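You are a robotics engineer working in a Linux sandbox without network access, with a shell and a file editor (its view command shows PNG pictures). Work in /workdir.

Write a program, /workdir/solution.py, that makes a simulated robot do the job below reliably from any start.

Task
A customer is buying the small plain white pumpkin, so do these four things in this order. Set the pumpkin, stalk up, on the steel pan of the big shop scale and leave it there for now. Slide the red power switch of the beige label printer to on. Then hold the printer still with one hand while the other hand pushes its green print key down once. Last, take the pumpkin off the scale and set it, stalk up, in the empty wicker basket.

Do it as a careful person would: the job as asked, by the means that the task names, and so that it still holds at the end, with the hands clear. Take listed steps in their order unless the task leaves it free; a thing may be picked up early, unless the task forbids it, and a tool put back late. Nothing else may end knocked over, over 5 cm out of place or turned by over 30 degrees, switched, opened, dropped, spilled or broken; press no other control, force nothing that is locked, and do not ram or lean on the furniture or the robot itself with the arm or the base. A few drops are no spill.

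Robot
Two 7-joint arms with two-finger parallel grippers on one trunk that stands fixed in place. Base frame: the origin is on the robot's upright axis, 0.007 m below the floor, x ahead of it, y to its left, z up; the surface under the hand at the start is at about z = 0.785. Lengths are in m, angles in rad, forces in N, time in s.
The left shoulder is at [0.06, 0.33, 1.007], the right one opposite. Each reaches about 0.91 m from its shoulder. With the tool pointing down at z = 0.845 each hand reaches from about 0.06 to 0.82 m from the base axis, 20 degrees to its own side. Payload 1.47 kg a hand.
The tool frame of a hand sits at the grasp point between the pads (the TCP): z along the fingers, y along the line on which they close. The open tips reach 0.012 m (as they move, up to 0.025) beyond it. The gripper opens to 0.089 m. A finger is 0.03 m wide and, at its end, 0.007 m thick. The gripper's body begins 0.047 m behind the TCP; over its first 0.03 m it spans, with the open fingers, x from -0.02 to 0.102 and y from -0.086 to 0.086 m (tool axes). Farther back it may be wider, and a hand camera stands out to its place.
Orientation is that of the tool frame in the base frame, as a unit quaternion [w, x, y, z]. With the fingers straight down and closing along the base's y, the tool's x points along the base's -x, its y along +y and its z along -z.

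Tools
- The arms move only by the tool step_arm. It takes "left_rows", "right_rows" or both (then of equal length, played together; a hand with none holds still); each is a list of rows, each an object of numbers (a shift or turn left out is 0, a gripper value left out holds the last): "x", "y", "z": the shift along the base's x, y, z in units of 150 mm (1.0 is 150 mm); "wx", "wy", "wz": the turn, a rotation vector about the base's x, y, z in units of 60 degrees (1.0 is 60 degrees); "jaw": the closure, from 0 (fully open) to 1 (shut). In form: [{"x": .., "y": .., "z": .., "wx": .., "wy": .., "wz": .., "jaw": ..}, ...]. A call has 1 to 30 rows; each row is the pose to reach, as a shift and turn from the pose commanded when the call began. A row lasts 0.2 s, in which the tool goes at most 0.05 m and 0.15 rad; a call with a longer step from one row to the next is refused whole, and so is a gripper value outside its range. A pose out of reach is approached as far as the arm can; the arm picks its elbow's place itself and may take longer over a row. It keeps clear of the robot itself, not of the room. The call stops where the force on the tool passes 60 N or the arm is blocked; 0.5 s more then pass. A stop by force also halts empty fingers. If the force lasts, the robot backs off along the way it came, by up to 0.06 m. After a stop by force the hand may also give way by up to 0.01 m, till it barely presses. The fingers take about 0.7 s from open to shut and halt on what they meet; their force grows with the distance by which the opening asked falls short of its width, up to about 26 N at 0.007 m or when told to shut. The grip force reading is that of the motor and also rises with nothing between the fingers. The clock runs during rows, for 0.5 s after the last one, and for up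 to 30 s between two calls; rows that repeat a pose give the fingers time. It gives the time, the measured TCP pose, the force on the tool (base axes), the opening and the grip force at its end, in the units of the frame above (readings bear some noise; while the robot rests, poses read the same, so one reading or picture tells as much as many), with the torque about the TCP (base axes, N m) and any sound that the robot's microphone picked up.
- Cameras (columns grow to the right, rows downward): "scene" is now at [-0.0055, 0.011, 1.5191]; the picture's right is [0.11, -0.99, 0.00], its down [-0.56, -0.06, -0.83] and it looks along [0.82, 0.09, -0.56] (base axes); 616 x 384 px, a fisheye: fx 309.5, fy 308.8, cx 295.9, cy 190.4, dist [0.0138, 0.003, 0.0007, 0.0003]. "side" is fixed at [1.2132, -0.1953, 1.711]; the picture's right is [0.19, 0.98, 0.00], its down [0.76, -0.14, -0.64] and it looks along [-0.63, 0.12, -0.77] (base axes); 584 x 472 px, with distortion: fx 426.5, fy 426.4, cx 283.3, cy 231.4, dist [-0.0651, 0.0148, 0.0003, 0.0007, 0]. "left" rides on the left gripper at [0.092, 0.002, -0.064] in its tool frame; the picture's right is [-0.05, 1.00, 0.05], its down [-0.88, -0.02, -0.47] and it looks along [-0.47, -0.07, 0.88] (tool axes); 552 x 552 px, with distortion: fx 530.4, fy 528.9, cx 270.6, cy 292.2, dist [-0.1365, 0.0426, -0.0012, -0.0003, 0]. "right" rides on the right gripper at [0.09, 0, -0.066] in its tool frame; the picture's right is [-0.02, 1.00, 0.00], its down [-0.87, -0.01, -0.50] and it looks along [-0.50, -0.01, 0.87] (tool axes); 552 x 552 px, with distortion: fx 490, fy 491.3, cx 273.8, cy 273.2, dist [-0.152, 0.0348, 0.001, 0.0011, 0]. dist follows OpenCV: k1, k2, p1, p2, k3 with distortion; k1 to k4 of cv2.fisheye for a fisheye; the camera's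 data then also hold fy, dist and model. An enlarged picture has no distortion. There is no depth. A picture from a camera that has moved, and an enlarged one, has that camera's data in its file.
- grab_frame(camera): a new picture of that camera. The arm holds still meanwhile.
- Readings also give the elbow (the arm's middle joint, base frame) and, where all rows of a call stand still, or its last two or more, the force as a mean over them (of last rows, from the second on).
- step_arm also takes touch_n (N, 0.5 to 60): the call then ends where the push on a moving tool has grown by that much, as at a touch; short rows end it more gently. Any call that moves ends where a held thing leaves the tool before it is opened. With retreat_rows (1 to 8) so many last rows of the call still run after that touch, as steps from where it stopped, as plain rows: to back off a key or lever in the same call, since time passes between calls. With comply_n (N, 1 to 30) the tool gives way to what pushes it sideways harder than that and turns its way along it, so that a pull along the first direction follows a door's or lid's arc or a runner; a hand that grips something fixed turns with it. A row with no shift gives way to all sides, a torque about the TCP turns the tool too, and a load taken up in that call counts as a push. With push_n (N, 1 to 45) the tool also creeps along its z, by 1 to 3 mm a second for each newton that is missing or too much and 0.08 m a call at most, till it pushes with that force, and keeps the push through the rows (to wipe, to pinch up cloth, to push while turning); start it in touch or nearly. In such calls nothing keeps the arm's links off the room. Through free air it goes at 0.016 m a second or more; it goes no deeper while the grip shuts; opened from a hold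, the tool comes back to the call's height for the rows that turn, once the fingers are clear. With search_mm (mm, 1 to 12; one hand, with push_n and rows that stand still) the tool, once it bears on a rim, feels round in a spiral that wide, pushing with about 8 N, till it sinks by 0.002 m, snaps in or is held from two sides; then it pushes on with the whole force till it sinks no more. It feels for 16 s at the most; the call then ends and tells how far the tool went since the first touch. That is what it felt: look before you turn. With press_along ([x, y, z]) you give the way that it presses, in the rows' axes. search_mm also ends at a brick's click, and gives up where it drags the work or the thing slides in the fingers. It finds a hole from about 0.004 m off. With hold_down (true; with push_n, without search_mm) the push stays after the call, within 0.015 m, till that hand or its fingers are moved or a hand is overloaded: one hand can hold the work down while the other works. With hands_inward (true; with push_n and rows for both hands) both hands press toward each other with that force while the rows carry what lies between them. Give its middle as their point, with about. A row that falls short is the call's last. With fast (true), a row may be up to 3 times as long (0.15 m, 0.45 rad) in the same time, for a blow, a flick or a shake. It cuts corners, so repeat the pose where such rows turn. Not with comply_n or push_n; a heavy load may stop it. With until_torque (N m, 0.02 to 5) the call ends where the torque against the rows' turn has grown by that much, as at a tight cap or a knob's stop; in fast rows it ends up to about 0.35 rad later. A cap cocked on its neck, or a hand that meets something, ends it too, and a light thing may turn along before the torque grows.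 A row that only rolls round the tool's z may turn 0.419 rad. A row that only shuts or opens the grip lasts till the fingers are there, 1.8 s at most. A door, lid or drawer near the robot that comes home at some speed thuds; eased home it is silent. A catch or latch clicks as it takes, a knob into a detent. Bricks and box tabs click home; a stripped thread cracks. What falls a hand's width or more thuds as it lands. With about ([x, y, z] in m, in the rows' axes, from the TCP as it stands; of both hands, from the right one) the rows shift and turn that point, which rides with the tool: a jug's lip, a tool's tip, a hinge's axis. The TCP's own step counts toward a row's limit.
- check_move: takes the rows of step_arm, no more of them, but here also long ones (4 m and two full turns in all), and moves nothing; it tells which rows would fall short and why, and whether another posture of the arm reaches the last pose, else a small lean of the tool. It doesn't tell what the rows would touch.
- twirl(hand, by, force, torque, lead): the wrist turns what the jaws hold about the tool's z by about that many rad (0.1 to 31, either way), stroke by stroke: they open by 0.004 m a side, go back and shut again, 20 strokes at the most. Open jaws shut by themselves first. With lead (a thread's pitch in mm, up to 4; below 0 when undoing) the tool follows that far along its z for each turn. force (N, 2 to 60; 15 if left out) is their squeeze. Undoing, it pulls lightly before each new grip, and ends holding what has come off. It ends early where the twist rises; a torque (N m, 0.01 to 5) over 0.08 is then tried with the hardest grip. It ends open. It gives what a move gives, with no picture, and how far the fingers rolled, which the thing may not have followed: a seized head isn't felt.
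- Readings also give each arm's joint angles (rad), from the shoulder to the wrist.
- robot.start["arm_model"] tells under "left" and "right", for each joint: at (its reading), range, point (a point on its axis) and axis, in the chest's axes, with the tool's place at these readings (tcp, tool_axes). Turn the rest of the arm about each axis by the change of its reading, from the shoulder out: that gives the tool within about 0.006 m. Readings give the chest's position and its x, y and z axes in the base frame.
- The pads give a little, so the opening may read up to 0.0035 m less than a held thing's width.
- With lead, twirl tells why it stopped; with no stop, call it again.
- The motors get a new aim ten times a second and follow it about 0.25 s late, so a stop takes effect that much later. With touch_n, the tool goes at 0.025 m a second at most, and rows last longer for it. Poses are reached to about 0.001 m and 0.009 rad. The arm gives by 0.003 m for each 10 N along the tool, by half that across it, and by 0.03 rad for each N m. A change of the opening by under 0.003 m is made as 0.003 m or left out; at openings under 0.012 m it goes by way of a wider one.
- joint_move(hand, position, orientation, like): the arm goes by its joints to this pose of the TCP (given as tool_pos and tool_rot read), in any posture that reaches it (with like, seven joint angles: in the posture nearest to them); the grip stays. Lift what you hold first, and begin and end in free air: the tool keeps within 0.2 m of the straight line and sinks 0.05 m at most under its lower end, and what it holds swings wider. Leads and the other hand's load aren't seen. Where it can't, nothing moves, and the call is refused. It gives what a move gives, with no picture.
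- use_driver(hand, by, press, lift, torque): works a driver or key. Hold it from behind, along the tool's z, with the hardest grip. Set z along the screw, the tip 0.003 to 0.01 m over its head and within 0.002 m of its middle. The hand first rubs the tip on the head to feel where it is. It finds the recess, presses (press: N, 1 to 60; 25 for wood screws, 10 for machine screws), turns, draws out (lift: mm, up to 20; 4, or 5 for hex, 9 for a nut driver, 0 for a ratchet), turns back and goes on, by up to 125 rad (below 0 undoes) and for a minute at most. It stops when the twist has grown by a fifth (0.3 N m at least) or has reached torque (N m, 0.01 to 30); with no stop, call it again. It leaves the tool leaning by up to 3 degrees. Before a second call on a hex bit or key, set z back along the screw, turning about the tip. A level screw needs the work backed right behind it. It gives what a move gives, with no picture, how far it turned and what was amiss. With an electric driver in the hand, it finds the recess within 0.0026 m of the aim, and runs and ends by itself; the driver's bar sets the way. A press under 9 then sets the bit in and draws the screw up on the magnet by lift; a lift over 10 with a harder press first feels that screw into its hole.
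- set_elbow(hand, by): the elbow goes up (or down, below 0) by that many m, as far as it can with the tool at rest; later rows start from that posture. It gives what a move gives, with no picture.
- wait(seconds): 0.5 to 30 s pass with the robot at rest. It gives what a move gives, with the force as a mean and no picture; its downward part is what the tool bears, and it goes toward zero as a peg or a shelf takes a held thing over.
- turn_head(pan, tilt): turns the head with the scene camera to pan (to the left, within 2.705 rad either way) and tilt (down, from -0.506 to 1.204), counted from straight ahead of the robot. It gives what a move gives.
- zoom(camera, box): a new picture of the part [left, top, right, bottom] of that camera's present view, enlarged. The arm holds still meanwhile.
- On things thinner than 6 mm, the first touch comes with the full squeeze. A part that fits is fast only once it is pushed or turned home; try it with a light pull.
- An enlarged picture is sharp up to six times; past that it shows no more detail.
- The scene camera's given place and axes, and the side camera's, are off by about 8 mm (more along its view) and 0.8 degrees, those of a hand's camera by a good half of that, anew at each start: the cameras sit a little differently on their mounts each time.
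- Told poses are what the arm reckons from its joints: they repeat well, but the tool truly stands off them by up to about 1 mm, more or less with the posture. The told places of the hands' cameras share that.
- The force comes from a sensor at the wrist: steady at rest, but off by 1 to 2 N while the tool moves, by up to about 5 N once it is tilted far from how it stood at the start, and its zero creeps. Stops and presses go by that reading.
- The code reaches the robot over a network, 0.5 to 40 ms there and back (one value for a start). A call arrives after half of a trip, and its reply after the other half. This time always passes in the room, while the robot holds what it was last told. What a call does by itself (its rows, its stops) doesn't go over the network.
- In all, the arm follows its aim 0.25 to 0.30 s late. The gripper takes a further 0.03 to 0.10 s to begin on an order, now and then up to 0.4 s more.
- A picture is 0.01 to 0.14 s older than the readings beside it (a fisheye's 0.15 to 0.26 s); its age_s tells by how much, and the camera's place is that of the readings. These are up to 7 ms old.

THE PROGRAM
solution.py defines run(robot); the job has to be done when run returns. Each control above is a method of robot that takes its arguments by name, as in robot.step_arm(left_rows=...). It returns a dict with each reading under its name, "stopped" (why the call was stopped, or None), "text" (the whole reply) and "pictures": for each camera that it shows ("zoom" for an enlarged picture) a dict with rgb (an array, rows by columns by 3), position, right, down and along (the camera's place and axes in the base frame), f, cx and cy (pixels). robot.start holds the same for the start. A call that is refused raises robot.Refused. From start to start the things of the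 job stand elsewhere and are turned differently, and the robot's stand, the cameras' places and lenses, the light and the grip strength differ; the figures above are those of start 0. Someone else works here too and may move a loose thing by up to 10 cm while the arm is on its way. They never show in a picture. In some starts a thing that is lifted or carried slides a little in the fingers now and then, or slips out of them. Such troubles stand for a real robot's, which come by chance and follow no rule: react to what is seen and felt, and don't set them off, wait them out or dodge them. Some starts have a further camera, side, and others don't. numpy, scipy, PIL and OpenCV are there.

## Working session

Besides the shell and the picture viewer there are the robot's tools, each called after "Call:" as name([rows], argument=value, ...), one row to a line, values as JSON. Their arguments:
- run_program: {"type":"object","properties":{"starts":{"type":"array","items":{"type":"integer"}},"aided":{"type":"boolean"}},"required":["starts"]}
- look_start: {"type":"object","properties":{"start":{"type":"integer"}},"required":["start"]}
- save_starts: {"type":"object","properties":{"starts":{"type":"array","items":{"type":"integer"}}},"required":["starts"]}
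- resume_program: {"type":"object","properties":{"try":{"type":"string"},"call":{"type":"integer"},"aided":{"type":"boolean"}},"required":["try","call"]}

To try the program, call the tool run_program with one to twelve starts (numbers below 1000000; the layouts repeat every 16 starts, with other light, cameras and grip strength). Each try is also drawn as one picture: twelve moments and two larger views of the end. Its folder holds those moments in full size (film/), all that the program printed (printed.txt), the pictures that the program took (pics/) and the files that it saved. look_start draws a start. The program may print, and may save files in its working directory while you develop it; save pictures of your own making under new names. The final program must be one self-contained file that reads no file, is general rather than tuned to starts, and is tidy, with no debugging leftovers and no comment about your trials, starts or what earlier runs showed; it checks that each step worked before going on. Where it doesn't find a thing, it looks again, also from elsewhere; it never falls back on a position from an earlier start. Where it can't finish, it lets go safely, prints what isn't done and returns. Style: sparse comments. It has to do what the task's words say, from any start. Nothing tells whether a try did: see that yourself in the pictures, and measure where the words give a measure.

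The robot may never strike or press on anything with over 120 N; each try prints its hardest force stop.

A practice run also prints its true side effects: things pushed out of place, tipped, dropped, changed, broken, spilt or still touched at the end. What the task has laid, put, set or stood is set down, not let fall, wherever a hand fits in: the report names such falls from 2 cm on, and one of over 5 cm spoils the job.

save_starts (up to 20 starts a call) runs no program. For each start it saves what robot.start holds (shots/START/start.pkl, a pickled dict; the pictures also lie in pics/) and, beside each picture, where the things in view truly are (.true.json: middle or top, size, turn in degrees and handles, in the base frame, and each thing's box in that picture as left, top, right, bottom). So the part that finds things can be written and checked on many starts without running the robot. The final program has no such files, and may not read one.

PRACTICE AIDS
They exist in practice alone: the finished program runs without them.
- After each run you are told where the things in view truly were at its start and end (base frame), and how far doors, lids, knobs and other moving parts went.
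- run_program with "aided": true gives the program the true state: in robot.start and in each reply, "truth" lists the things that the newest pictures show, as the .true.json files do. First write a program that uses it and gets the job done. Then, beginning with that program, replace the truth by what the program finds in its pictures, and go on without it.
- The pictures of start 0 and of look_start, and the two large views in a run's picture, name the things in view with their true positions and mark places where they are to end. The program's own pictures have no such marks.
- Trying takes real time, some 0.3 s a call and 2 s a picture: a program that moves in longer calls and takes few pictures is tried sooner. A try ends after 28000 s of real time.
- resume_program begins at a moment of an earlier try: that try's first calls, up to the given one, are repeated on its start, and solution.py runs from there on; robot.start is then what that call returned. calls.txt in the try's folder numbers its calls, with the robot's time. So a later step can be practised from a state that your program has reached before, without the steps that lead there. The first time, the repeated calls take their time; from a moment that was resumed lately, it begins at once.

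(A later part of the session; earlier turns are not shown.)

```bash
cd /workdir && wc -l src/*.py && cat src/4_room.py
```

```text
  393 src/1_core.py
  144 src/2_survey.py
  289 src/3_things.py
  300 src/4_room.py
  424 src/5_job.py
 1550 total
# ---------------------------------------------------------------- planning

def walls(inner, outer, bottom, top):
    (a, b), (c, d) = inner, outer
    return [((x0, y0, bottom), (x1, y1, top))
            for x0, x1, y0, y1 in ((a, c, -d, d), (-c, -a, -d, d), (-c, c, b, d), (-c, c, -d, -b))]


# The known things as boxes (low corner, high corner) at size 1.
BOXES = {
    "counter": [((-2, -2, -1), (2, 2, 0))],
    "scale": [((-.198, -.155, 0), (.13, .155, .072)), ((-.125, -.155, 0), (.13, .155, PAN_TOP)),
              ((.11, -.12, 0), (.25, .12, .5))],
    "basket": walls((.097, .142), (.12, .165), 0, .06) + walls((.105, .151), (.128, .172), .06, .123),
    "printer": [((-.103, -.061, 0), (.07, .061, PRINTER_TOP)), ((-.103, -.061, 0), (-.008, .061, .083)),
                ((-.026, -.018, 0), (-.014, .018, .098)), ((.07, -.02, 0), (.1, .02, .05)),
                ((.031, .0135, 0), (.057, .046, KEY[2])), ((.033, -.05, 0), (.055, -.023, SWITCH[2]))],
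    "pumpkin": [((-.048, -.048, 0), (.048, .048, .075))]}


class Room:
    """The things of the job, and everything else that the hands must keep clear of."""

    def __init__(self, relief, **things):
        self.things = dict(things, counter=Thing(relief.corner * UP))
        self.corner, self.voxel, self.counter = relief.corner, 2 * relief.CELL, relief.corner[2]
        self.top = relief.skyline()
        flat = ndimage.distance_transform_edt(abs(self.top[..., 2] - self.counter) < .006) * relief.CELL > .075
        self.bare = (self.top * [1, 1, 0] + self.counter * UP)[::12, ::12][flat[::12, ::12]]
        self.beside, self.free, self.balked = np.inf, None, []
        self.cut_out(things)

    def cut_out(self, things):
        """Take known things out of the skyline, and measure the free space round the rest."""
        for name, thing in things.items():
            local = thing.local(self.top)[..., :2]
            low, high = np.min(BOXES[name], (0, 1))[:2], np.max(BOXES[name], (0, 1))[:2]
            self.beside = np.minimum(self.beside, np.linalg.norm(local - np.clip(local, low, high), axis=2))
        height = (self.top[..., 2] - self.counter) * (self.beside > .018)
        height = np.where(self.beside < .05, ndimage.grey_opening(height, 7), ndimage.grey_opening(height, 3))
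        tall = ndimage.maximum_filter(ndimage.grey_opening(height * (height > .16), 5), 5)
        height = np.maximum(height, tall)[::2, ::2]
        levels = np.arange(80, dtype=np.float32) * self.voxel
        self.free = np.ones((*height.shape, len(levels)), np.float32)
        for level in levels[levels <= height.max()]:
            aside = cv2.distanceTransform(np.uint8(height < max(level, .012)), cv2.DIST_L2, cv2.DIST_MASK_PRECISE)
            self.free = np.minimum(self.free, np.hypot(self.voxel * aside[..., None], levels - level))

    def put(self, name, thing):
        self.things[name] = thing
        if self.gap_at(thing.at(.025 * UP), ignoring=self.things) < .001:
            self.cut_out({name: thing})

    def clearance(self, balls, above=-np.inf, ignoring=()):
        """The least gap around each set of balls; what reaches no higher than above doesn't count."""
        centres = balls[..., :3]
        cells = np.moveaxis((centres - self.corner) / self.voxel, -1, 0)
        gap = ndimage.map_coordinates(self.free, cells, order=1, mode="nearest")
        for name, thing in self.things.items():
            local = thing.local(centres)
            for low, high in BOXES[name] if name not in ignoring else ():
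                if thing.at(high)[2] > above:
                    gap = np.minimum(gap, thing.size * np.linalg.norm(local - np.clip(local, low, high), axis=-1))
        return (gap - balls[..., 3]).min(-1)

    def gap_at(self, points, ignoring=("counter", "pumpkin")):
        return self.clearance(np.insert(np.atleast_2d(points), 3, 0, axis=1), ignoring=ignoring)

    def wariness(self, poses):
        """A cost for poses like those that a hand didn't get to before."""
        return sum(3 * (np.linalg.norm(poses[0] - place, axis=1) < .02) * ((poses[1] * rot).sum((1, 2)) > 2.9)
                   for place, rot in self.balked)

    def route(self, chain, start, end, hand, margin, other, ignoring=()):
        """Poses from above start to above end that keep margin from the room and clear of the other arm."""
        spin = np.subtract(*chain.bearing(end)) - np.subtract(*chain.bearing(start))
        tip, shift = turn_between(start[1], yawed(-spin) @ end[1]), end[0] - start[0]
        shares = np.linspace(0, 1, 4 + int(max(np.linalg.norm(shift) / .03, np.linalg.norm([*tip, spin]) / .11)))
        rots = np.array([yawed(share * spin) @ turn(share * tip) @ start[1] for share in shares])
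        rises, paths = np.arange(0, .45, .01), []
        for bow in (0, .07, -.07, .14, -.14, .22, -.22):
            aside = bow * yawed(heading(shift))[:, 1]
            places = start[0] + np.outer(shares, shift) + np.outer(4 * shares * (1 - shares), aside)
            balls = placed(hand, (places + rises[:, None, None] * UP, rots))
            clear = self.clearance(balls, ignoring=ignoring) > margin
            if clear[-1].all():
                z = places[:, 2] + ndimage.maximum_filter1d(rises[np.argmax(clear, 0)], 3)
                places[:, 2] = np.minimum(np.maximum.accumulate(z), np.maximum.accumulate(z[::-1])[::-1])
                paths.append((abs(bow) + places[:, 2].max() + places[:, 2].mean(), list(zip(places, rots))))
        for _, path in sorted(paths, key=lambda item: item[0]):
            if all(self.admits(chain, pose, hand, other) for pose in [end] + path[::-1]):
                return path
        return None

    def admits(self, chain, pose, hand, other):
        q = chain.posture(pose)
        if q is None:
            return False
        balls = chain.balls(q, hand)
        return gap_between(balls, other) > .01 and self.clearance(balls[-5:]) > .01


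# A wide pumpkin fits the jaws only with their line leaning: its width at size 1 for each lean.
JAW_SPAN = .0888
WIDTHS = {-30: .0864, -20: .0875, -10: .0868, 0: .0865, 10: .0865,
          16: .0861, 22: .0856, 26: .0842, 30: .0835, 33: .0822, 36: .0802}
TILTS = (-28, -18, -10, 0, 10, 18, 27, 36)
APPROACH = .09

# Stood on its edge like this, the pumpkin rolls toward its base.
ON_EDGE, ROLL_OUT = turn([1.35, 0, 0]), .06


def righted(pumpkin):
    """The pumpkin turned as far toward stalk up as one hold allows."""
    return pumpkin if pumpkin.upright else replace(pumpkin, axes=np.eye(3) if pumpkin.tilt < 1.7 else ON_EDGE)


def placings_at(pumpkin, feet, centre, spread):
    """The pumpkin at each of these feet and turned every way; the nearer to centre, the better."""
    return [replace(pumpkin, foot=foot, axes=yawed(yaw) @ pumpkin.axes, fit=-(apart(foot, centre) / spread) ** 2)
            for foot in feet for yaw in np.arange(24) * np.pi / 12]


class Grip:
    """A way to hold the pumpkin: the lean of the jaws' line, the side that the hand comes from, and its tilt."""
    lift, margin, climb = .035, .03, .4

    def __init__(self, pumpkin, lean, side, tilt):
        size, self.lean, self.width = pumpkin.size, lean, pumpkin.size * WIDTHS[lean]
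        jaws = yawed(np.interp(lean, (10, 30), (0, .14))) @ turn([0, -np.radians(lean), 0])[:, 0]
        level = unit(np.cross(pumpkin.axes[2], jaws))
        self.rot = np.column_stack([jaws, level, np.cross(jaws, level)]) @ pointing(side * np.pi / 2, np.radians(tilt))
        self.offset = side * np.interp(tilt, (-16, 16, 36), (-.005, .005, .003)) * level - (0, .005 * (lean < 0), 0)
        slope = 0
        for placing, least in ((pumpkin, -1), (righted(pumpkin), 0)):
            up = np.cross(jaws, np.cross(placing.axes[2], jaws))
            self.offset += up / (up @ up) * max(self.sunk(placing), least)
            slope = max(slope, np.degrees(abs(np.arcsin(jaws @ placing.axes[2]))))
        self.cost = (8 * shortfall(JAW_SPAN - self.width, -.0002, .0025) + (slope / 25) ** 2
                     + (max(slope - 27, 0) / 3) ** 2 * (1 + abs(tilt) / 36) + .6 * ((tilt - 8) / 20) ** 2)
        body = (size * ring(.018, 0, 6) - self.offset) @ self.rot
        self.loaded = np.vstack([OPEN_HAND, np.column_stack([body, np.full(6, .034 * size)])])

    def sunk(self, pumpkin):
        """How far the open fingers would reach into what bears the pumpkin."""
        place, rot = self.on(pumpkin)
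        return pumpkin.foot[2] + .001 - (place + OPEN_TIPS @ rot.T)[:, 2].min()

    def pose(self, centre, axes):
        return centre + axes @ self.offset, axes @ self.rot

    def on(self, pumpkin):
        return self.pose(pumpkin.centre, pumpkin.axes)


class ShoulderGrip(Grip):
    """A shallow hold from any side, good only for sliding the pumpkin."""
    lift, margin, climb = .004, 0, .015

    def __init__(self, pumpkin, azimuth, tilt):
        self.rot, self.cost, self.loaded = pumpkin.axes.T @ pointing(azimuth, tilt), 4 * tilt ** 2, OPEN_HAND
        self.offset = -.005 * self.rot[:, 2]


def handling_costs(room, arms, grips, placings):
    """For each arm, grip and placing of the pumpkin: how awkward it is to take or leave it there."""
    centres, axes = np.array([p.centre for p in placings]), np.array([p.axes for p in placings])
    swept = np.vstack([OPEN_HAND - (0, 0, back, 0) for back in np.arange(0, APPROACH + .01, .03)])
    floor, costs = placings[0].foot[2], np.zeros((len(arms), len(grips), len(placings)))
    for i, grip in enumerate(grips):
        pose = grip.pose(centres, axes)
        costs[:, i] = [np.max([arm.chain.strain(p) for p in (pose, moved(pose, .05 * UP), backed(pose, APPROACH))], 0)
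                       for arm in arms]
        costs[:, i] += shortfall((placed(PALM, pose) @ [0, 0, 1, -1]).min(1) - floor, .006, .015) + room.wariness(pose)
        near = np.isfinite(costs[:, i]).any(0)
        gap = room.clearance(placed(swept, (pose[0][near], pose[1][near])), floor + .012, ["pumpkin"])
        costs[:, i, near] += 3 * shortfall(gap, -.002, .025)
    return costs


def site_costs(room, arms, grips, site):
    own = np.array([grip.cost for grip in grips])[:, None]
    return handling_costs(room, arms, grips, site) + own - [p.fit for p in site]


def on_the_way(room, arms, grips, site, later_site):
    """The site, with each placing marked down by how awkward it is to go on from there."""
    if not site or not later_site:
        return site
    onward = handling_costs(room, arms, grips, site) + site_costs(room, arms, grips, later_site).min(2, keepdims=True)
    return [replace(p, fit=p.fit - min(cost, 30)) for p, cost in zip(site, onward.min((0, 1)))]


def transfers(room, arms, grips, pumpkin, site):
    """Ways (arm, grip, placing) to bring the pumpkin to a site, the best first."""
    total = handling_costs(room, arms, grips, [pumpkin]) + site_costs(room, arms, grips, site)
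    for _ in range(40):
        a, g, p = np.unravel_index(np.argmin(total), total.shape)
        if np.isinf(total[a, g, p]):
            return
        total[a, g] = np.inf
        yield arms[a], grips[g], site[p]


STANDOFF = .008


@dataclass
class Contact:
    """An arm, the pose at which its shut fingers touch, and the way that they push."""
    arm: Arm
    pose: tuple
    way: np.ndarray
    idle: np.ndarray = None

    @property
    def poised(self):
        return moved(self.pose, -STANDOFF * self.way)

    @property
    def offset(self):
        return self.arm.pose[0] - self.pose[0]

    @property
    def force(self):
        return self.arm.read("force") - self.idle

    @property
    def push(self):
        return -self.force @ self.way

    def advance(self, by):
        """A step along the way and back onto its line, yielding to a strong force from the side."""
        aside, sideways = self.offset - self.offset @ self.way * self.way, self.force + self.push * self.way
        excess = sideways * max(0, 1 - (3 + .35 * abs(self.push)) / (np.linalg.norm(sideways) + .01))
        return self.arm.shift(by * self.way - aside + .0003 * excess)

    def ease(self, push):
        """A step toward pushing this hard and not at all sideways; True once that holds."""
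        excess = self.force + push * self.way
        return np.linalg.norm(excess) < 2.5 or self.arm.shift(.0003 * excess / max(1, np.linalg.norm(excess) / 15))


def fingertip(rot, direction):
    """The part of the shut fingers' end that leads in a direction, from the TCP."""
    corners = SHUT_TIP @ np.swapaxes(rot, -1, -2)
    weights = np.exp(corners @ direction / .001)[..., None]
    return (weights * corners).sum(-2) / weights.sum(-2)


def finger_postures(yaw):
    return np.array([yawed(yaw + azimuth) @ turn([0, -tilt, 0]) @ pointing(roll, 0)
                     for azimuth in np.arange(12) * np.pi / 6 for tilt in (.15, .35, .55, .75)
                     for roll in np.arange(8) * np.pi / 4])


def pressing(rots, spot, one_finger_cost=0):
    """Poses that put the shut fingers down on a spot, and their costs."""
    costs = one_finger_cost * (abs(rots[:, 2, 1]) > .01) + rots[:, 2, 1] ** 2 + 1 - rots[:, 2, 2] ** 2
    return (spot - fingertip(rots, -UP), rots), costs, -UP


def pushing(rots, spot, way):
    """Poses from which the shut fingers, reaching down to a spot, push it a level way; and their costs."""
    lead, sole = fingertip(rots, way), (SHUT_TIP @ rots[:, 2].T).min(0)
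    fits = (lead[:, 2] - sole < .007) & (rots[..., 2] @ way > -.01)
    askew = 2 * (rots[..., 0] @ way) * (rots[..., 1] @ way)
    costs = np.where(fits, 2 * askew ** 2 + 1 - rots[:, 2, 2] ** 2, np.inf)
    return (spot - np.column_stack([lead[:, :2], sole]), rots), costs, way


def two_handed(room, arms, holds, push, stroke):
    """The best pair of contacts to hold the printer and work it; best of all, they oppose each other."""
    def usable(arm, poses, costs, way, reach):
        balls = np.concatenate([placed(SHUT_HAND, moved(poses, shift * way)) for shift in (-STANDOFF, reach)], 1)
        costs = (costs + arm.chain.strain(poses) + arm.chain.strain(backed(poses, APPROACH)) + room.wariness(poses)
                 + shortfall(room.clearance(balls, ignoring=["printer"]), .005, .04)
                 + shortfall(room.clearance(placed(SHUT_HAND[:-3], poses)), .004, .012)
                 + shortfall(-(poses[1] @ arm.lens_axis)[:, 2], .6, .8))
        if not reach:
            costs += 2 * shortfall(room.clearance(placed(SHUT_FINGERS, poses), above=panel + .002), .005, .01)
        good, outward = costs < 9, arm.side * backed(poses, .27)[0][:, 1]
        contacts = [Contact(arm, pose, way) for pose in zip(poses[0][good], poses[1][good])]
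        return contacts, costs[good], balls[good], outward[good]

    pairs, panel = [], room.things["printer"].at(PRINTER_TOP * UP)[2]
    for (holder, pusher), hold in itertools.product((arms, arms[::-1]), holds):
        seconds, own, swept, outward = usable(pusher, *push, stroke + .004)
        for first, cost, held, out in zip(*usable(holder, *hold, 0)):
            costs = (cost + own + 10 * hold[2] @ push[2] + shortfall(out + outward, .08, .25)
                     + 3 * shortfall(gap_between(held, swept), .012, .035))
            pairs += [(costs[i], first, seconds[i]) for i in np.flatnonzero(costs < np.inf)]
    for _, first, second in sorted(pairs, key=lambda pair: pair[0])[:400]:
        q = first.arm.chain.posture(first.pose)
        if q is not None and room.admits(second.arm.chain, second.pose, SHUT_HAND, first.arm.chain.balls(q, SHUT_HAND)):
            return first, second
    raise Trouble("both hands can't get at the printer")
```

```bash
cd /workdir && cat src/5_job.py
```

```text
# ---------------------------------------------------------------- the job

class Job:
    def __init__(self, robot):
        self.readings = dict(robot.start)
        self.arms = [Arm(robot, name, self.readings) for name in ("right", "left")]
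        self.room, self.things, self.jammed = None, {}, []

    def look_around(self):
        relief = survey(self.arms)
        counter, scale = relief.corner[2], find_scale(relief)
        printer = scale and find_printer(relief.views, counter, scale.size)
        basket = printer and find_basket(relief, printer.size)
        if not basket:
            raise Trouble("not all things of the job are to be seen")
        last = self.things.get("pumpkin")
        pumpkin = (best_of((found for support in (0, PAN_TOP * scale.size)
                            for found in find_pumpkins(relief.views, counter + support, printer.size)), .4)
                   or last or Pumpkin(basket.foot, size=printer.size))
        pumpkin = replace(pumpkin, size=(last or pumpkin).size)
        self.room = Room(relief, scale=scale, basket=basket, printer=printer, pumpkin=pumpkin)
        self.things = self.room.things

    # ---- getting about

    def other(self, arm):
        return self.arms[arm is self.arms[0]]

    def other_balls(self, arm):
        other = self.other(arm)
        return other.chain.balls(other.angles, other.hand)

    def follow_route(self, arm, pose):
        for margin in (.05, .025, .008):
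            path = self.room.route(arm.chain, arm.pose, pose, arm.hand, margin, self.other_balls(arm))
            if path:
                rise = path[:1] if arm.distance_to(path[0]) > .002 else []
                legs = (rise, .02), (path[1:], .045), ([pose], .02)
                return all(arm.go(*leg, step=step) for leg, step in legs if leg)
        return False

    def travel(self, arm, pose):
        """Bring the empty hand to a pose, unwinding the arm if need be; False if there is no way."""
        there = not arm.wound and self.follow_route(arm, pose)
        if arm.wound:
            self.park(arm)
            there = self.follow_route(arm, pose)
        return there

    def park(self, arm):
        rest = arm.rest(self.room.counter)
        if arm.distance_to(rest) > .02 and not self.follow_route(arm, rest):
            arm.move((at_height(arm.pose[0], rest[0][2]), arm.pose[1]))
        if arm.distance_to(rest) > .02 or abs(arm.angles[2]) > .5:
            arm.swing(rest)

    def look_at(self, spot, standpoint):
        """A picture of a spot, from as near to a standpoint above it as a hand gets."""
        arms = sorted(self.arms, key=lambda arm: apart(arm.chain.shoulder, spot) + apart(arm.pose[0], spot))
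        offsets = sorted(itertools.product((0, .02, .05, .1, .2), (0, .06, -.05, .13, .2)),
                         key=lambda offset: 2 * offset[0] + abs(offset[1]))
        for (nearer, rise), arm, swivel in itertools.product(offsets, arms, (0, .7, -.7)):
            out = heading(spot - arm.chain.shoulder)
            pose = arm.viewing(spot + yawed(out) @ np.add(standpoint, (-nearer, 0, rise)), spot, out + swivel)
            if arm.chain.spare_reach(pose) > .008 and self.room.clearance(placed(OPEN_HAND, pose)) > .03:
                self.park(self.other(arm))
                if self.travel(arm, pose):
                    if arm.hand is not OPEN_HAND:
                        arm.jaw(0)
                    return arm.look()
        return None

    def search(self, name, find):
        """Find a thing anew from close above: from other sides if it is unclear, and over the whole counter."""
        last = self.things[name].foot
        elsewhere = sorted(grid((.3, .55, .8), np.linspace(-.62, .62, 6), self.room.counter), key=partial(apart, last))
        overviews = filter(None, (self.look_at(spot, (0, 0, .45)) for spot in [last, *elsewhere]))
        hints = (found.foot for found in map(find, overviews) if found)
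        for spot in itertools.chain([last], hints):
            for standpoint in ((0, 0, .27), (-.14, 0, .27), (-.04, .14, .27), (-.04, -.14, .27), (-.22, 0, .3)):
                view = self.look_at(spot, standpoint)
                found = view and find(view)
                if found and apart(found.foot, spot) > .02:
                    spot, view = found.foot, self.look_at(found.foot, (0, 0, .27))
                    found = view and find(view)
                if found and found.fit > .72:
                    self.room.put(name, found)
                    return found, view
        raise Trouble(f"the {name} is not to be found")

    # ---- the pumpkin

    def support_under(self, place, margin=0.0):
        """What would bear a thing at this place, and its height."""
        for name, half, top in (("scale", PAN_HALF, PAN_TOP), ("basket", BASKET_HALF, BASKET_FLOOR)):
            if (abs(self.things[name].local(place)[:2]) < half - margin).all():
                return name, self.things[name].at(top * UP)[2]
        return "counter", self.room.counter

    def pumpkin_in(self, view):
        """The pumpkin in a view from above. Off the counter, its apparent size tells how high it stands."""
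        known, counter, guesses = self.things["pumpkin"], self.room.counter, []
        for support in (known.foot[2], *np.arange(counter, counter + .12, .07 * (view.place[2] - counter))):
            if not best_of(guesses, .8):
                guesses += find_pumpkins([view], support, known.size)
        found = best_of(guesses, .55)
        if not found:
            return None
        factor, on_counter = known.size / found.size, view.share_to(found.foot, counter)
        if abs(factor - on_counter) < .026 and self.support_under(found.foot)[0] == "counter":
            factor = on_counter
        return found.farther(view, factor)

    def pan_site(self, pumpkin):
        scale = self.things["scale"]
        feet = scale.at(grid((-.04, -.02, 0), np.linspace(-.07, .07, 5), PAN_TOP))
        return placings_at(righted(pumpkin), feet, scale.foot, .09)

    def basket_site(self, pumpkin):
        basket = self.things["basket"]
        feet = basket.at(grid((-.025, 0, .025), np.linspace(-.06, .06, 5), BASKET_FLOOR))
        return placings_at(righted(pumpkin), feet, basket.foot, .12)

    def counter_site(self, pumpkin):
        near = self.things["scale"].foot * [.6, 0, 1], pumpkin.foot
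        feet = [foot for spot in near for foot in sorted(self.room.bare, key=partial(apart, spot))[:12]]
        return placings_at(pumpkin, np.unique(feet, axis=0), pumpkin.foot, .4)

    def righting_site(self, pumpkin):
        site = self.counter_site(righted(pumpkin))
        site = [replace(p, foot=p.foot + ROLL_OUT * at_height(p.axes[:, 2], 0)) for p in site]
        return [p for p in site if self.room.gap_at(p.centre) > .06]

    def sliding_site(self, pumpkin):
        """Placings on the surface that the pumpkin lies on, with nothing in between."""
        site = {"scale": self.pan_site, "basket": self.basket_site, "counter": self.counter_site}
        start = pumpkin.at(.05 * UP)
        narrowest = min(self.room.gap_at(start), .045) - .004
        feet = [foot for foot in np.unique([p.foot for p in site[self.support_under(start)[0]](pumpkin)], axis=0)
                if self.room.gap_at(np.linspace(start, at_height(foot, start[2]), 30)) > narrowest]
        return [replace(p, fit=-10 * apart(p.foot, start) - np.linalg.norm(turn_between(p.axes, pumpkin.axes)))
                for p in placings_at(pumpkin, feet, start, 1)]

    def carry_path(self, arm, grip, goal):
        """Poses from where the pumpkin stands to goal, or None."""
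        other = self.other(arm)
        parked = other.chain.balls(other.chain.posture(other.rest(self.room.counter)), OPEN_HAND)
        pumpkin = self.things["pumpkin"]
        start, end = grip.on(pumpkin), grip.on(goal)
        path, stages = [start, moved(start, grip.lift * UP)], [end]
        if pumpkin.tilt - goal.tilt > 1:
            stages.insert(0, (end[0], turn_onto(goal.axes @ pumpkin.axes[2], UP) @ end[1]))
        for pose in [moved(stage, grip.lift * UP) for stage in stages]:
            route = self.room.route(arm.chain, path[-1], pose, grip.loaded, grip.margin, parked, ["pumpkin"])
            if not route or max(place[2] for place, _ in route) > pose[0][2] + grip.climb:
                return None
            path += route
        return None if arm.chain.posture(end) is None else [*path, pose, end]

    def plan(self, site, later_site=None):
        """Bring a hand up to the pumpkin, to take it to a site: straight, by way of the counter, or sliding first."""
        pumpkin = self.things["pumpkin"]
        firm = [Grip(pumpkin, *way) for way in itertools.product(WIDTHS, (1, -1), TILTS)]
        firm = [grip for grip in firm if grip.cost < np.inf]
        for grip in firm:
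            grip.cost += 2 * sum(grip.lean <= lean + 4 + 10 * (lean < 10) for lean in self.jammed)
        shallow = [ShoulderGrip(pumpkin, i * np.pi / 8, tilt) for i in range(16) for tilt in (0, .3)]
        for grips, first, then in ((firm, site, later_site), (firm, self.counter_site, site),
                                   (shallow, self.sliding_site, self.counter_site)):
            placings = on_the_way(self.room, self.arms, firm, first(pumpkin), then and then(pumpkin))
            for arm, grip, goal in transfers(self.room, self.arms, grips, pumpkin, placings) if placings else ():
                path = self.carry_path(arm, grip, goal)
                if path:
                    self.park(self.other(arm))
                    if self.travel(arm, backed(path[0], APPROACH)) and arm.reaches(path):
                        return arm, grip, path
        raise Trouble("no hand can get at the pumpkin")

    def bring_pumpkin(self, onto, *sites):
        carried = False
        for attempt in range(12):
            pumpkin, view = self.search("pumpkin", self.pumpkin_in)
            name, level = self.support_under(pumpkin.foot, .04)
            if carried and name == onto and pumpkin.upright:
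                if abs(pumpkin.foot[2] - level) > .02 or (onto == "basket" and not amid_wicker(view, pumpkin)):
                    raise Trouble(f"the {onto} is no longer where it was")
                return
            arm, grip, path = self.plan(*sites) if pumpkin.tilt < .7 else self.plan(self.righting_site)
            arm.jaw(0)
            arm.tare()
            carried = False
            if isinstance(grip, ShoulderGrip):
                self.slide(arm, path)
            elif self.pick(arm, grip, .0035 + .0007 * attempt):
                carried = self.carry(arm, path)
        raise Trouble("the pumpkin doesn't get there")

    def note_place(self, arm):
        foot = at_height(arm.pose[0], self.support_under(arm.pose[0])[1])
        self.things["pumpkin"] = replace(self.things["pumpkin"], foot=foot)

    def slide(self, arm, path):
        wedged = arm.move(path[0], step=.002, touch_n=5)
        if arm.jaw(.07 if wedged else 1) > .04:
            short = arm.pose[0] - path[0][0]
            arm.move(*[moved(pose, short) for pose in path[1:]], step=.005, turn_step=.08, touch_n=15)
            self.note_place(arm)
        self.release(arm)

    def pick(self, arm, grip, tolerance):
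        """Take the pumpkin just off its support. Jaws that close too far hold it only by its shoulder."""
        pumpkin = self.things["pumpkin"]
        pose = grip.on(pumpkin)
        if arm.move(backed(pose, .06), step=.005, touch_n=4) or pumpkin_moved(arm.look(), pumpkin):
            self.room.balked.append(pose)
        else:
            if not arm.move(backed(pose, .018), step=.004, touch_n=5) or arm.distance_to(pose) < .025:
                arm.move(backed(pose, -.005), step=.0012, touch_n=6)
            if (pose[0] - arm.pose[0]) @ pose[1][:, 2] > .005 + (JAW_SPAN - grip.width) / 2:
                self.jammed.append(grip.lean)
            elif arm.jaw(1) > grip.width - tolerance:
                arm.shift(.015 * UP, step=.005)
                if arm.read("width") > grip.width - tolerance and arm.load() > .6:
                    return True
                self.set_down(arm, pose[0][2])
        self.release(arm)
        return False

    def carry(self, arm, path):
        """Carry the pumpkin along a path and set it down, or else take it back; False if it slips out."""
        least, weight = arm.read("width") - .02, arm.unladen - arm.read("mean force")[2]

        def holding():
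            return arm.read("width") > least

        def landed(pose):
            arm.tare(weight)
            return not holding() or self.set_down(arm, pose[0][2])

        stopped = (arm.move(path[1], step=.007) or arm.move(path[2], step=.02)
                   or arm.move(*path[3:-2], step=.02, turn_step=.12) or arm.distance_to(path[-3]) > .02
                   or arm.move(path[-2], step=.005, touch_n=5))
        barred = (stopped and holding()) or not landed(path[-1])
        if barred:
            passed = np.argmin([arm.distance_to(pose) + .1 * arm.angle_to(pose) for pose in path])
            arm.move(*path[max(passed - 1, 1):0:-1], step=.02, turn_step=.12)
            landed(path[0])
        held = holding()
        if not held:
            arm.jaw(0)
            arm.tare()
        self.note_place(arm)
        self.release(arm)
        if held and barred:
            raise Trouble("the way with the pumpkin is barred")
        return held

    def set_down(self, arm, z):
        """Lower the load till it is borne, at a TCP height of about z; False if nothing bears it."""
        for i in range(30):
            if arm.load() < .4:
                return True
            if i % 3 == 0:
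                stopped = arm.move((at_height(arm.pose[0], z - .015), arm.pose[1]), step=.0012, touch_n=2)
                if stopped and "blocked" in stopped:
                    break
            arm.shift(-.0012 * UP)
        return False

    def release(self, arm):
        """Open, rise off the pumpkin and draw back; if it sticks between the open jaws, rock it free."""
        arm.jaw(0)
        start, rot = arm.pose
        up = unit(np.cross(rot[:, 1], np.cross(UP, rot[:, 1])))
        for _ in range(24):
            arm.shift(.008 * up, step=.003)
            if arm.load() > .9:
                if not self.set_down(arm, start[2]):
                    break
                arm.move(*[(arm.pose[0] + .0008 * i * up, turn(angle * rot[:, 1]) @ rot)
                           for i, angle in enumerate((0, .12, -.12, .12, -.12, 0))], step=.003, turn_step=.08)
            elif (arm.pose[0] - start) @ up > .054 + .04 * rot[:, 2] @ up:
                return arm.move(backed(arm.pose, APPROACH - .015), step=.007)
        raise Trouble("the pumpkin sticks in the hand")

    def weigh(self):
        self.bring_pumpkin("scale", self.pan_site, self.basket_site)

    def pack(self):
        self.bring_pumpkin("basket", self.basket_site)

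    # ---- the printer

    def printer_in(self, view):
        known = self.things["printer"]
        return find_printer([view], self.room.counter, known.size, known)

    def poise(self, contact):
        """Bring the shut fingers up to a contact; False if the printer has moved or something is in the way."""
        arm = contact.arm
        if self.travel(arm, backed(contact.poised, APPROACH)) and not printer_moved(arm.look(), self.things["printer"]):
            contact.idle = arm.steady_force()
            if not arm.move(contact.poised, step=.005, touch_n=3):
                return True
        self.room.balked.append(contact.pose)
        return False

    def take_hold(self, hold, force):
        """Stand the fingers against the printer's side, or press them on its top with this force."""
        arm = hold.arm
        if not hold.way[2]:
            arm.move(hold.pose, step=.002, touch_n=3)
        elif arm.shift(-.016 * UP, step=.0012, touch_n=3) and abs(hold.offset[2]) < .005:
            for _ in range(12):
                if hold.ease(force):
                    break
        else:
            return False
        hold.pose = arm.pose
        return True

    def push_home(self, hold, work, stroke, running):
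        """Push a control till, late in its stroke, it resists more than while it ran."""
        arm, clicks = work.arm, work.arm.clicks
        arm.move(work.pose, step=.002)
        for _ in range(60):
            stopped = work.advance(.002)
            push, gone = work.push, (work.offset - hold.offset) @ work.way
            if arm.clicks > clicks:
                running = min(running, push)
            elif gone < .55 * stroke:
                running = max(running, push)
            if push > running + 5:
                return True
            if stopped or np.linalg.norm(work.force) > 55 or gone > stroke + .006:
                break
            if np.linalg.norm(hold.offset) > .0015 and hold.force @ work.way < push - 2:
                hold.advance(min(-hold.offset @ hold.way, .002))
        return arm.clicks > clicks

    def let_go(self, hold, work):
        """Take the strain off both hands together where they oppose each other, then draw them away."""
        for contacts in [(work, hold)] if hold.way @ work.way < -.5 else [(work,), (hold,)]:
            contacts = [contact for contact in contacts if contact.idle is not None]
            for _ in range(15):
                if all([contact.ease(0) for contact in contacts]):
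                    break
            for contact in contacts:
                contact.arm.shift(-STANDOFF * contact.way, step=.003)
                contact.arm.move(backed(contact.arm.pose, APPROACH), step=.02)

    def work_printer(self, holds, push, stroke, hold_force, least_force):
        """Hold the printer with one hand and push a control home with the other; False if that didn't work."""
        hold, work = two_handed(self.room, self.arms, holds, push, stroke)
        self.park(work.arm)
        hold.arm.jaw(1)
        work.arm.jaw(1)
        done = (self.poise(hold) and self.take_hold(hold, hold_force)
                and self.poise(work) and self.push_home(hold, work, stroke, least_force))
        self.let_go(hold, work)
        return done

    def switch_setting(self):
        printer, view = self.search("printer", self.printer_in)
        from_aside = (self.look_at(printer.foot, standpoint) for standpoint in ring(.07, .27, 3))
        for view in filter(None, itertools.chain([view], from_aside)):
            travel = switch_travel(view, printer)
            if travel is not None:
                return travel
        raise Trouble("the switch is not to be seen")

    def switch_on(self):
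        home = False
        for force in (0, 0, 12, 24, 36, None):
            if self.switch_setting() > (.85 if home else .93):
                return
            if force is None:
                raise Trouble("the switch doesn't go to on")
            printer = self.things["printer"]
            way, rots = yawed(printer.yaw)[:, 1], finger_postures(printer.yaw)
            holds = [pushing(rots, printer.at(FAR_WALL), -way), pressing(rots, printer.at((.011, .015, PRINTER_TOP)))]
            home = self.work_printer(holds, pushing(rots, printer.at(SWITCH_SIDE), way),
                                     SWITCH_STROKE * printer.size, 30, force)

    def print_label(self):
        for _ in range(5):
            printer, _ = self.search("printer", self.printer_in)
            rots = finger_postures(printer.yaw)
            holds = [pressing(rots, spot, 3) for spot in printer.at(grid(.011, (-.015, -.04), PRINTER_TOP))]
            if self.work_printer(holds, pressing(rots, printer.at(KEY)), KEY_STROKE * printer.size, 14, 15):
                return
        raise Trouble("the print key doesn't go down")

    def stand_clear(self):
        """Set down what is held, and take both hands away."""
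        for arm in self.arms:
            with suppress(Trouble, arm.robot.Refused):
                if self.room and arm.read("width") > .03 and arm.read("grip_force") > 5:
                    self.set_down(arm, self.room.counter)
                    self.release(arm)
                elif self.room and self.room.clearance(placed(arm.hand, arm.pose)) < .02:
                    arm.move(backed(arm.pose, APPROACH), step=.01)
        for arm in sorted(self.arms, key=lambda arm: -arm.side * arm.pose[0][1]) if self.room else ():
            with suppress(Trouble, arm.robot.Refused):
                self.park(arm)


def run(robot):
    job = Job(robot)
    steps = {"setting the pumpkin on the scale": job.weigh, "switching the printer on": job.switch_on,
             "pushing the print key": job.print_label, "setting the pumpkin in the basket": job.pack}
    for _ in range(4):
        try:
            job.look_around()
            for name in list(steps):
                steps[name]()
                del steps[name]
        except (Trouble, robot.Refused) as trouble:
            print(f"Held up: {trouble}.")
        job.stand_clear()
        if not steps:
            print("Done.")
            return
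    print(f"Not done: {', '.join(steps)}.")
```

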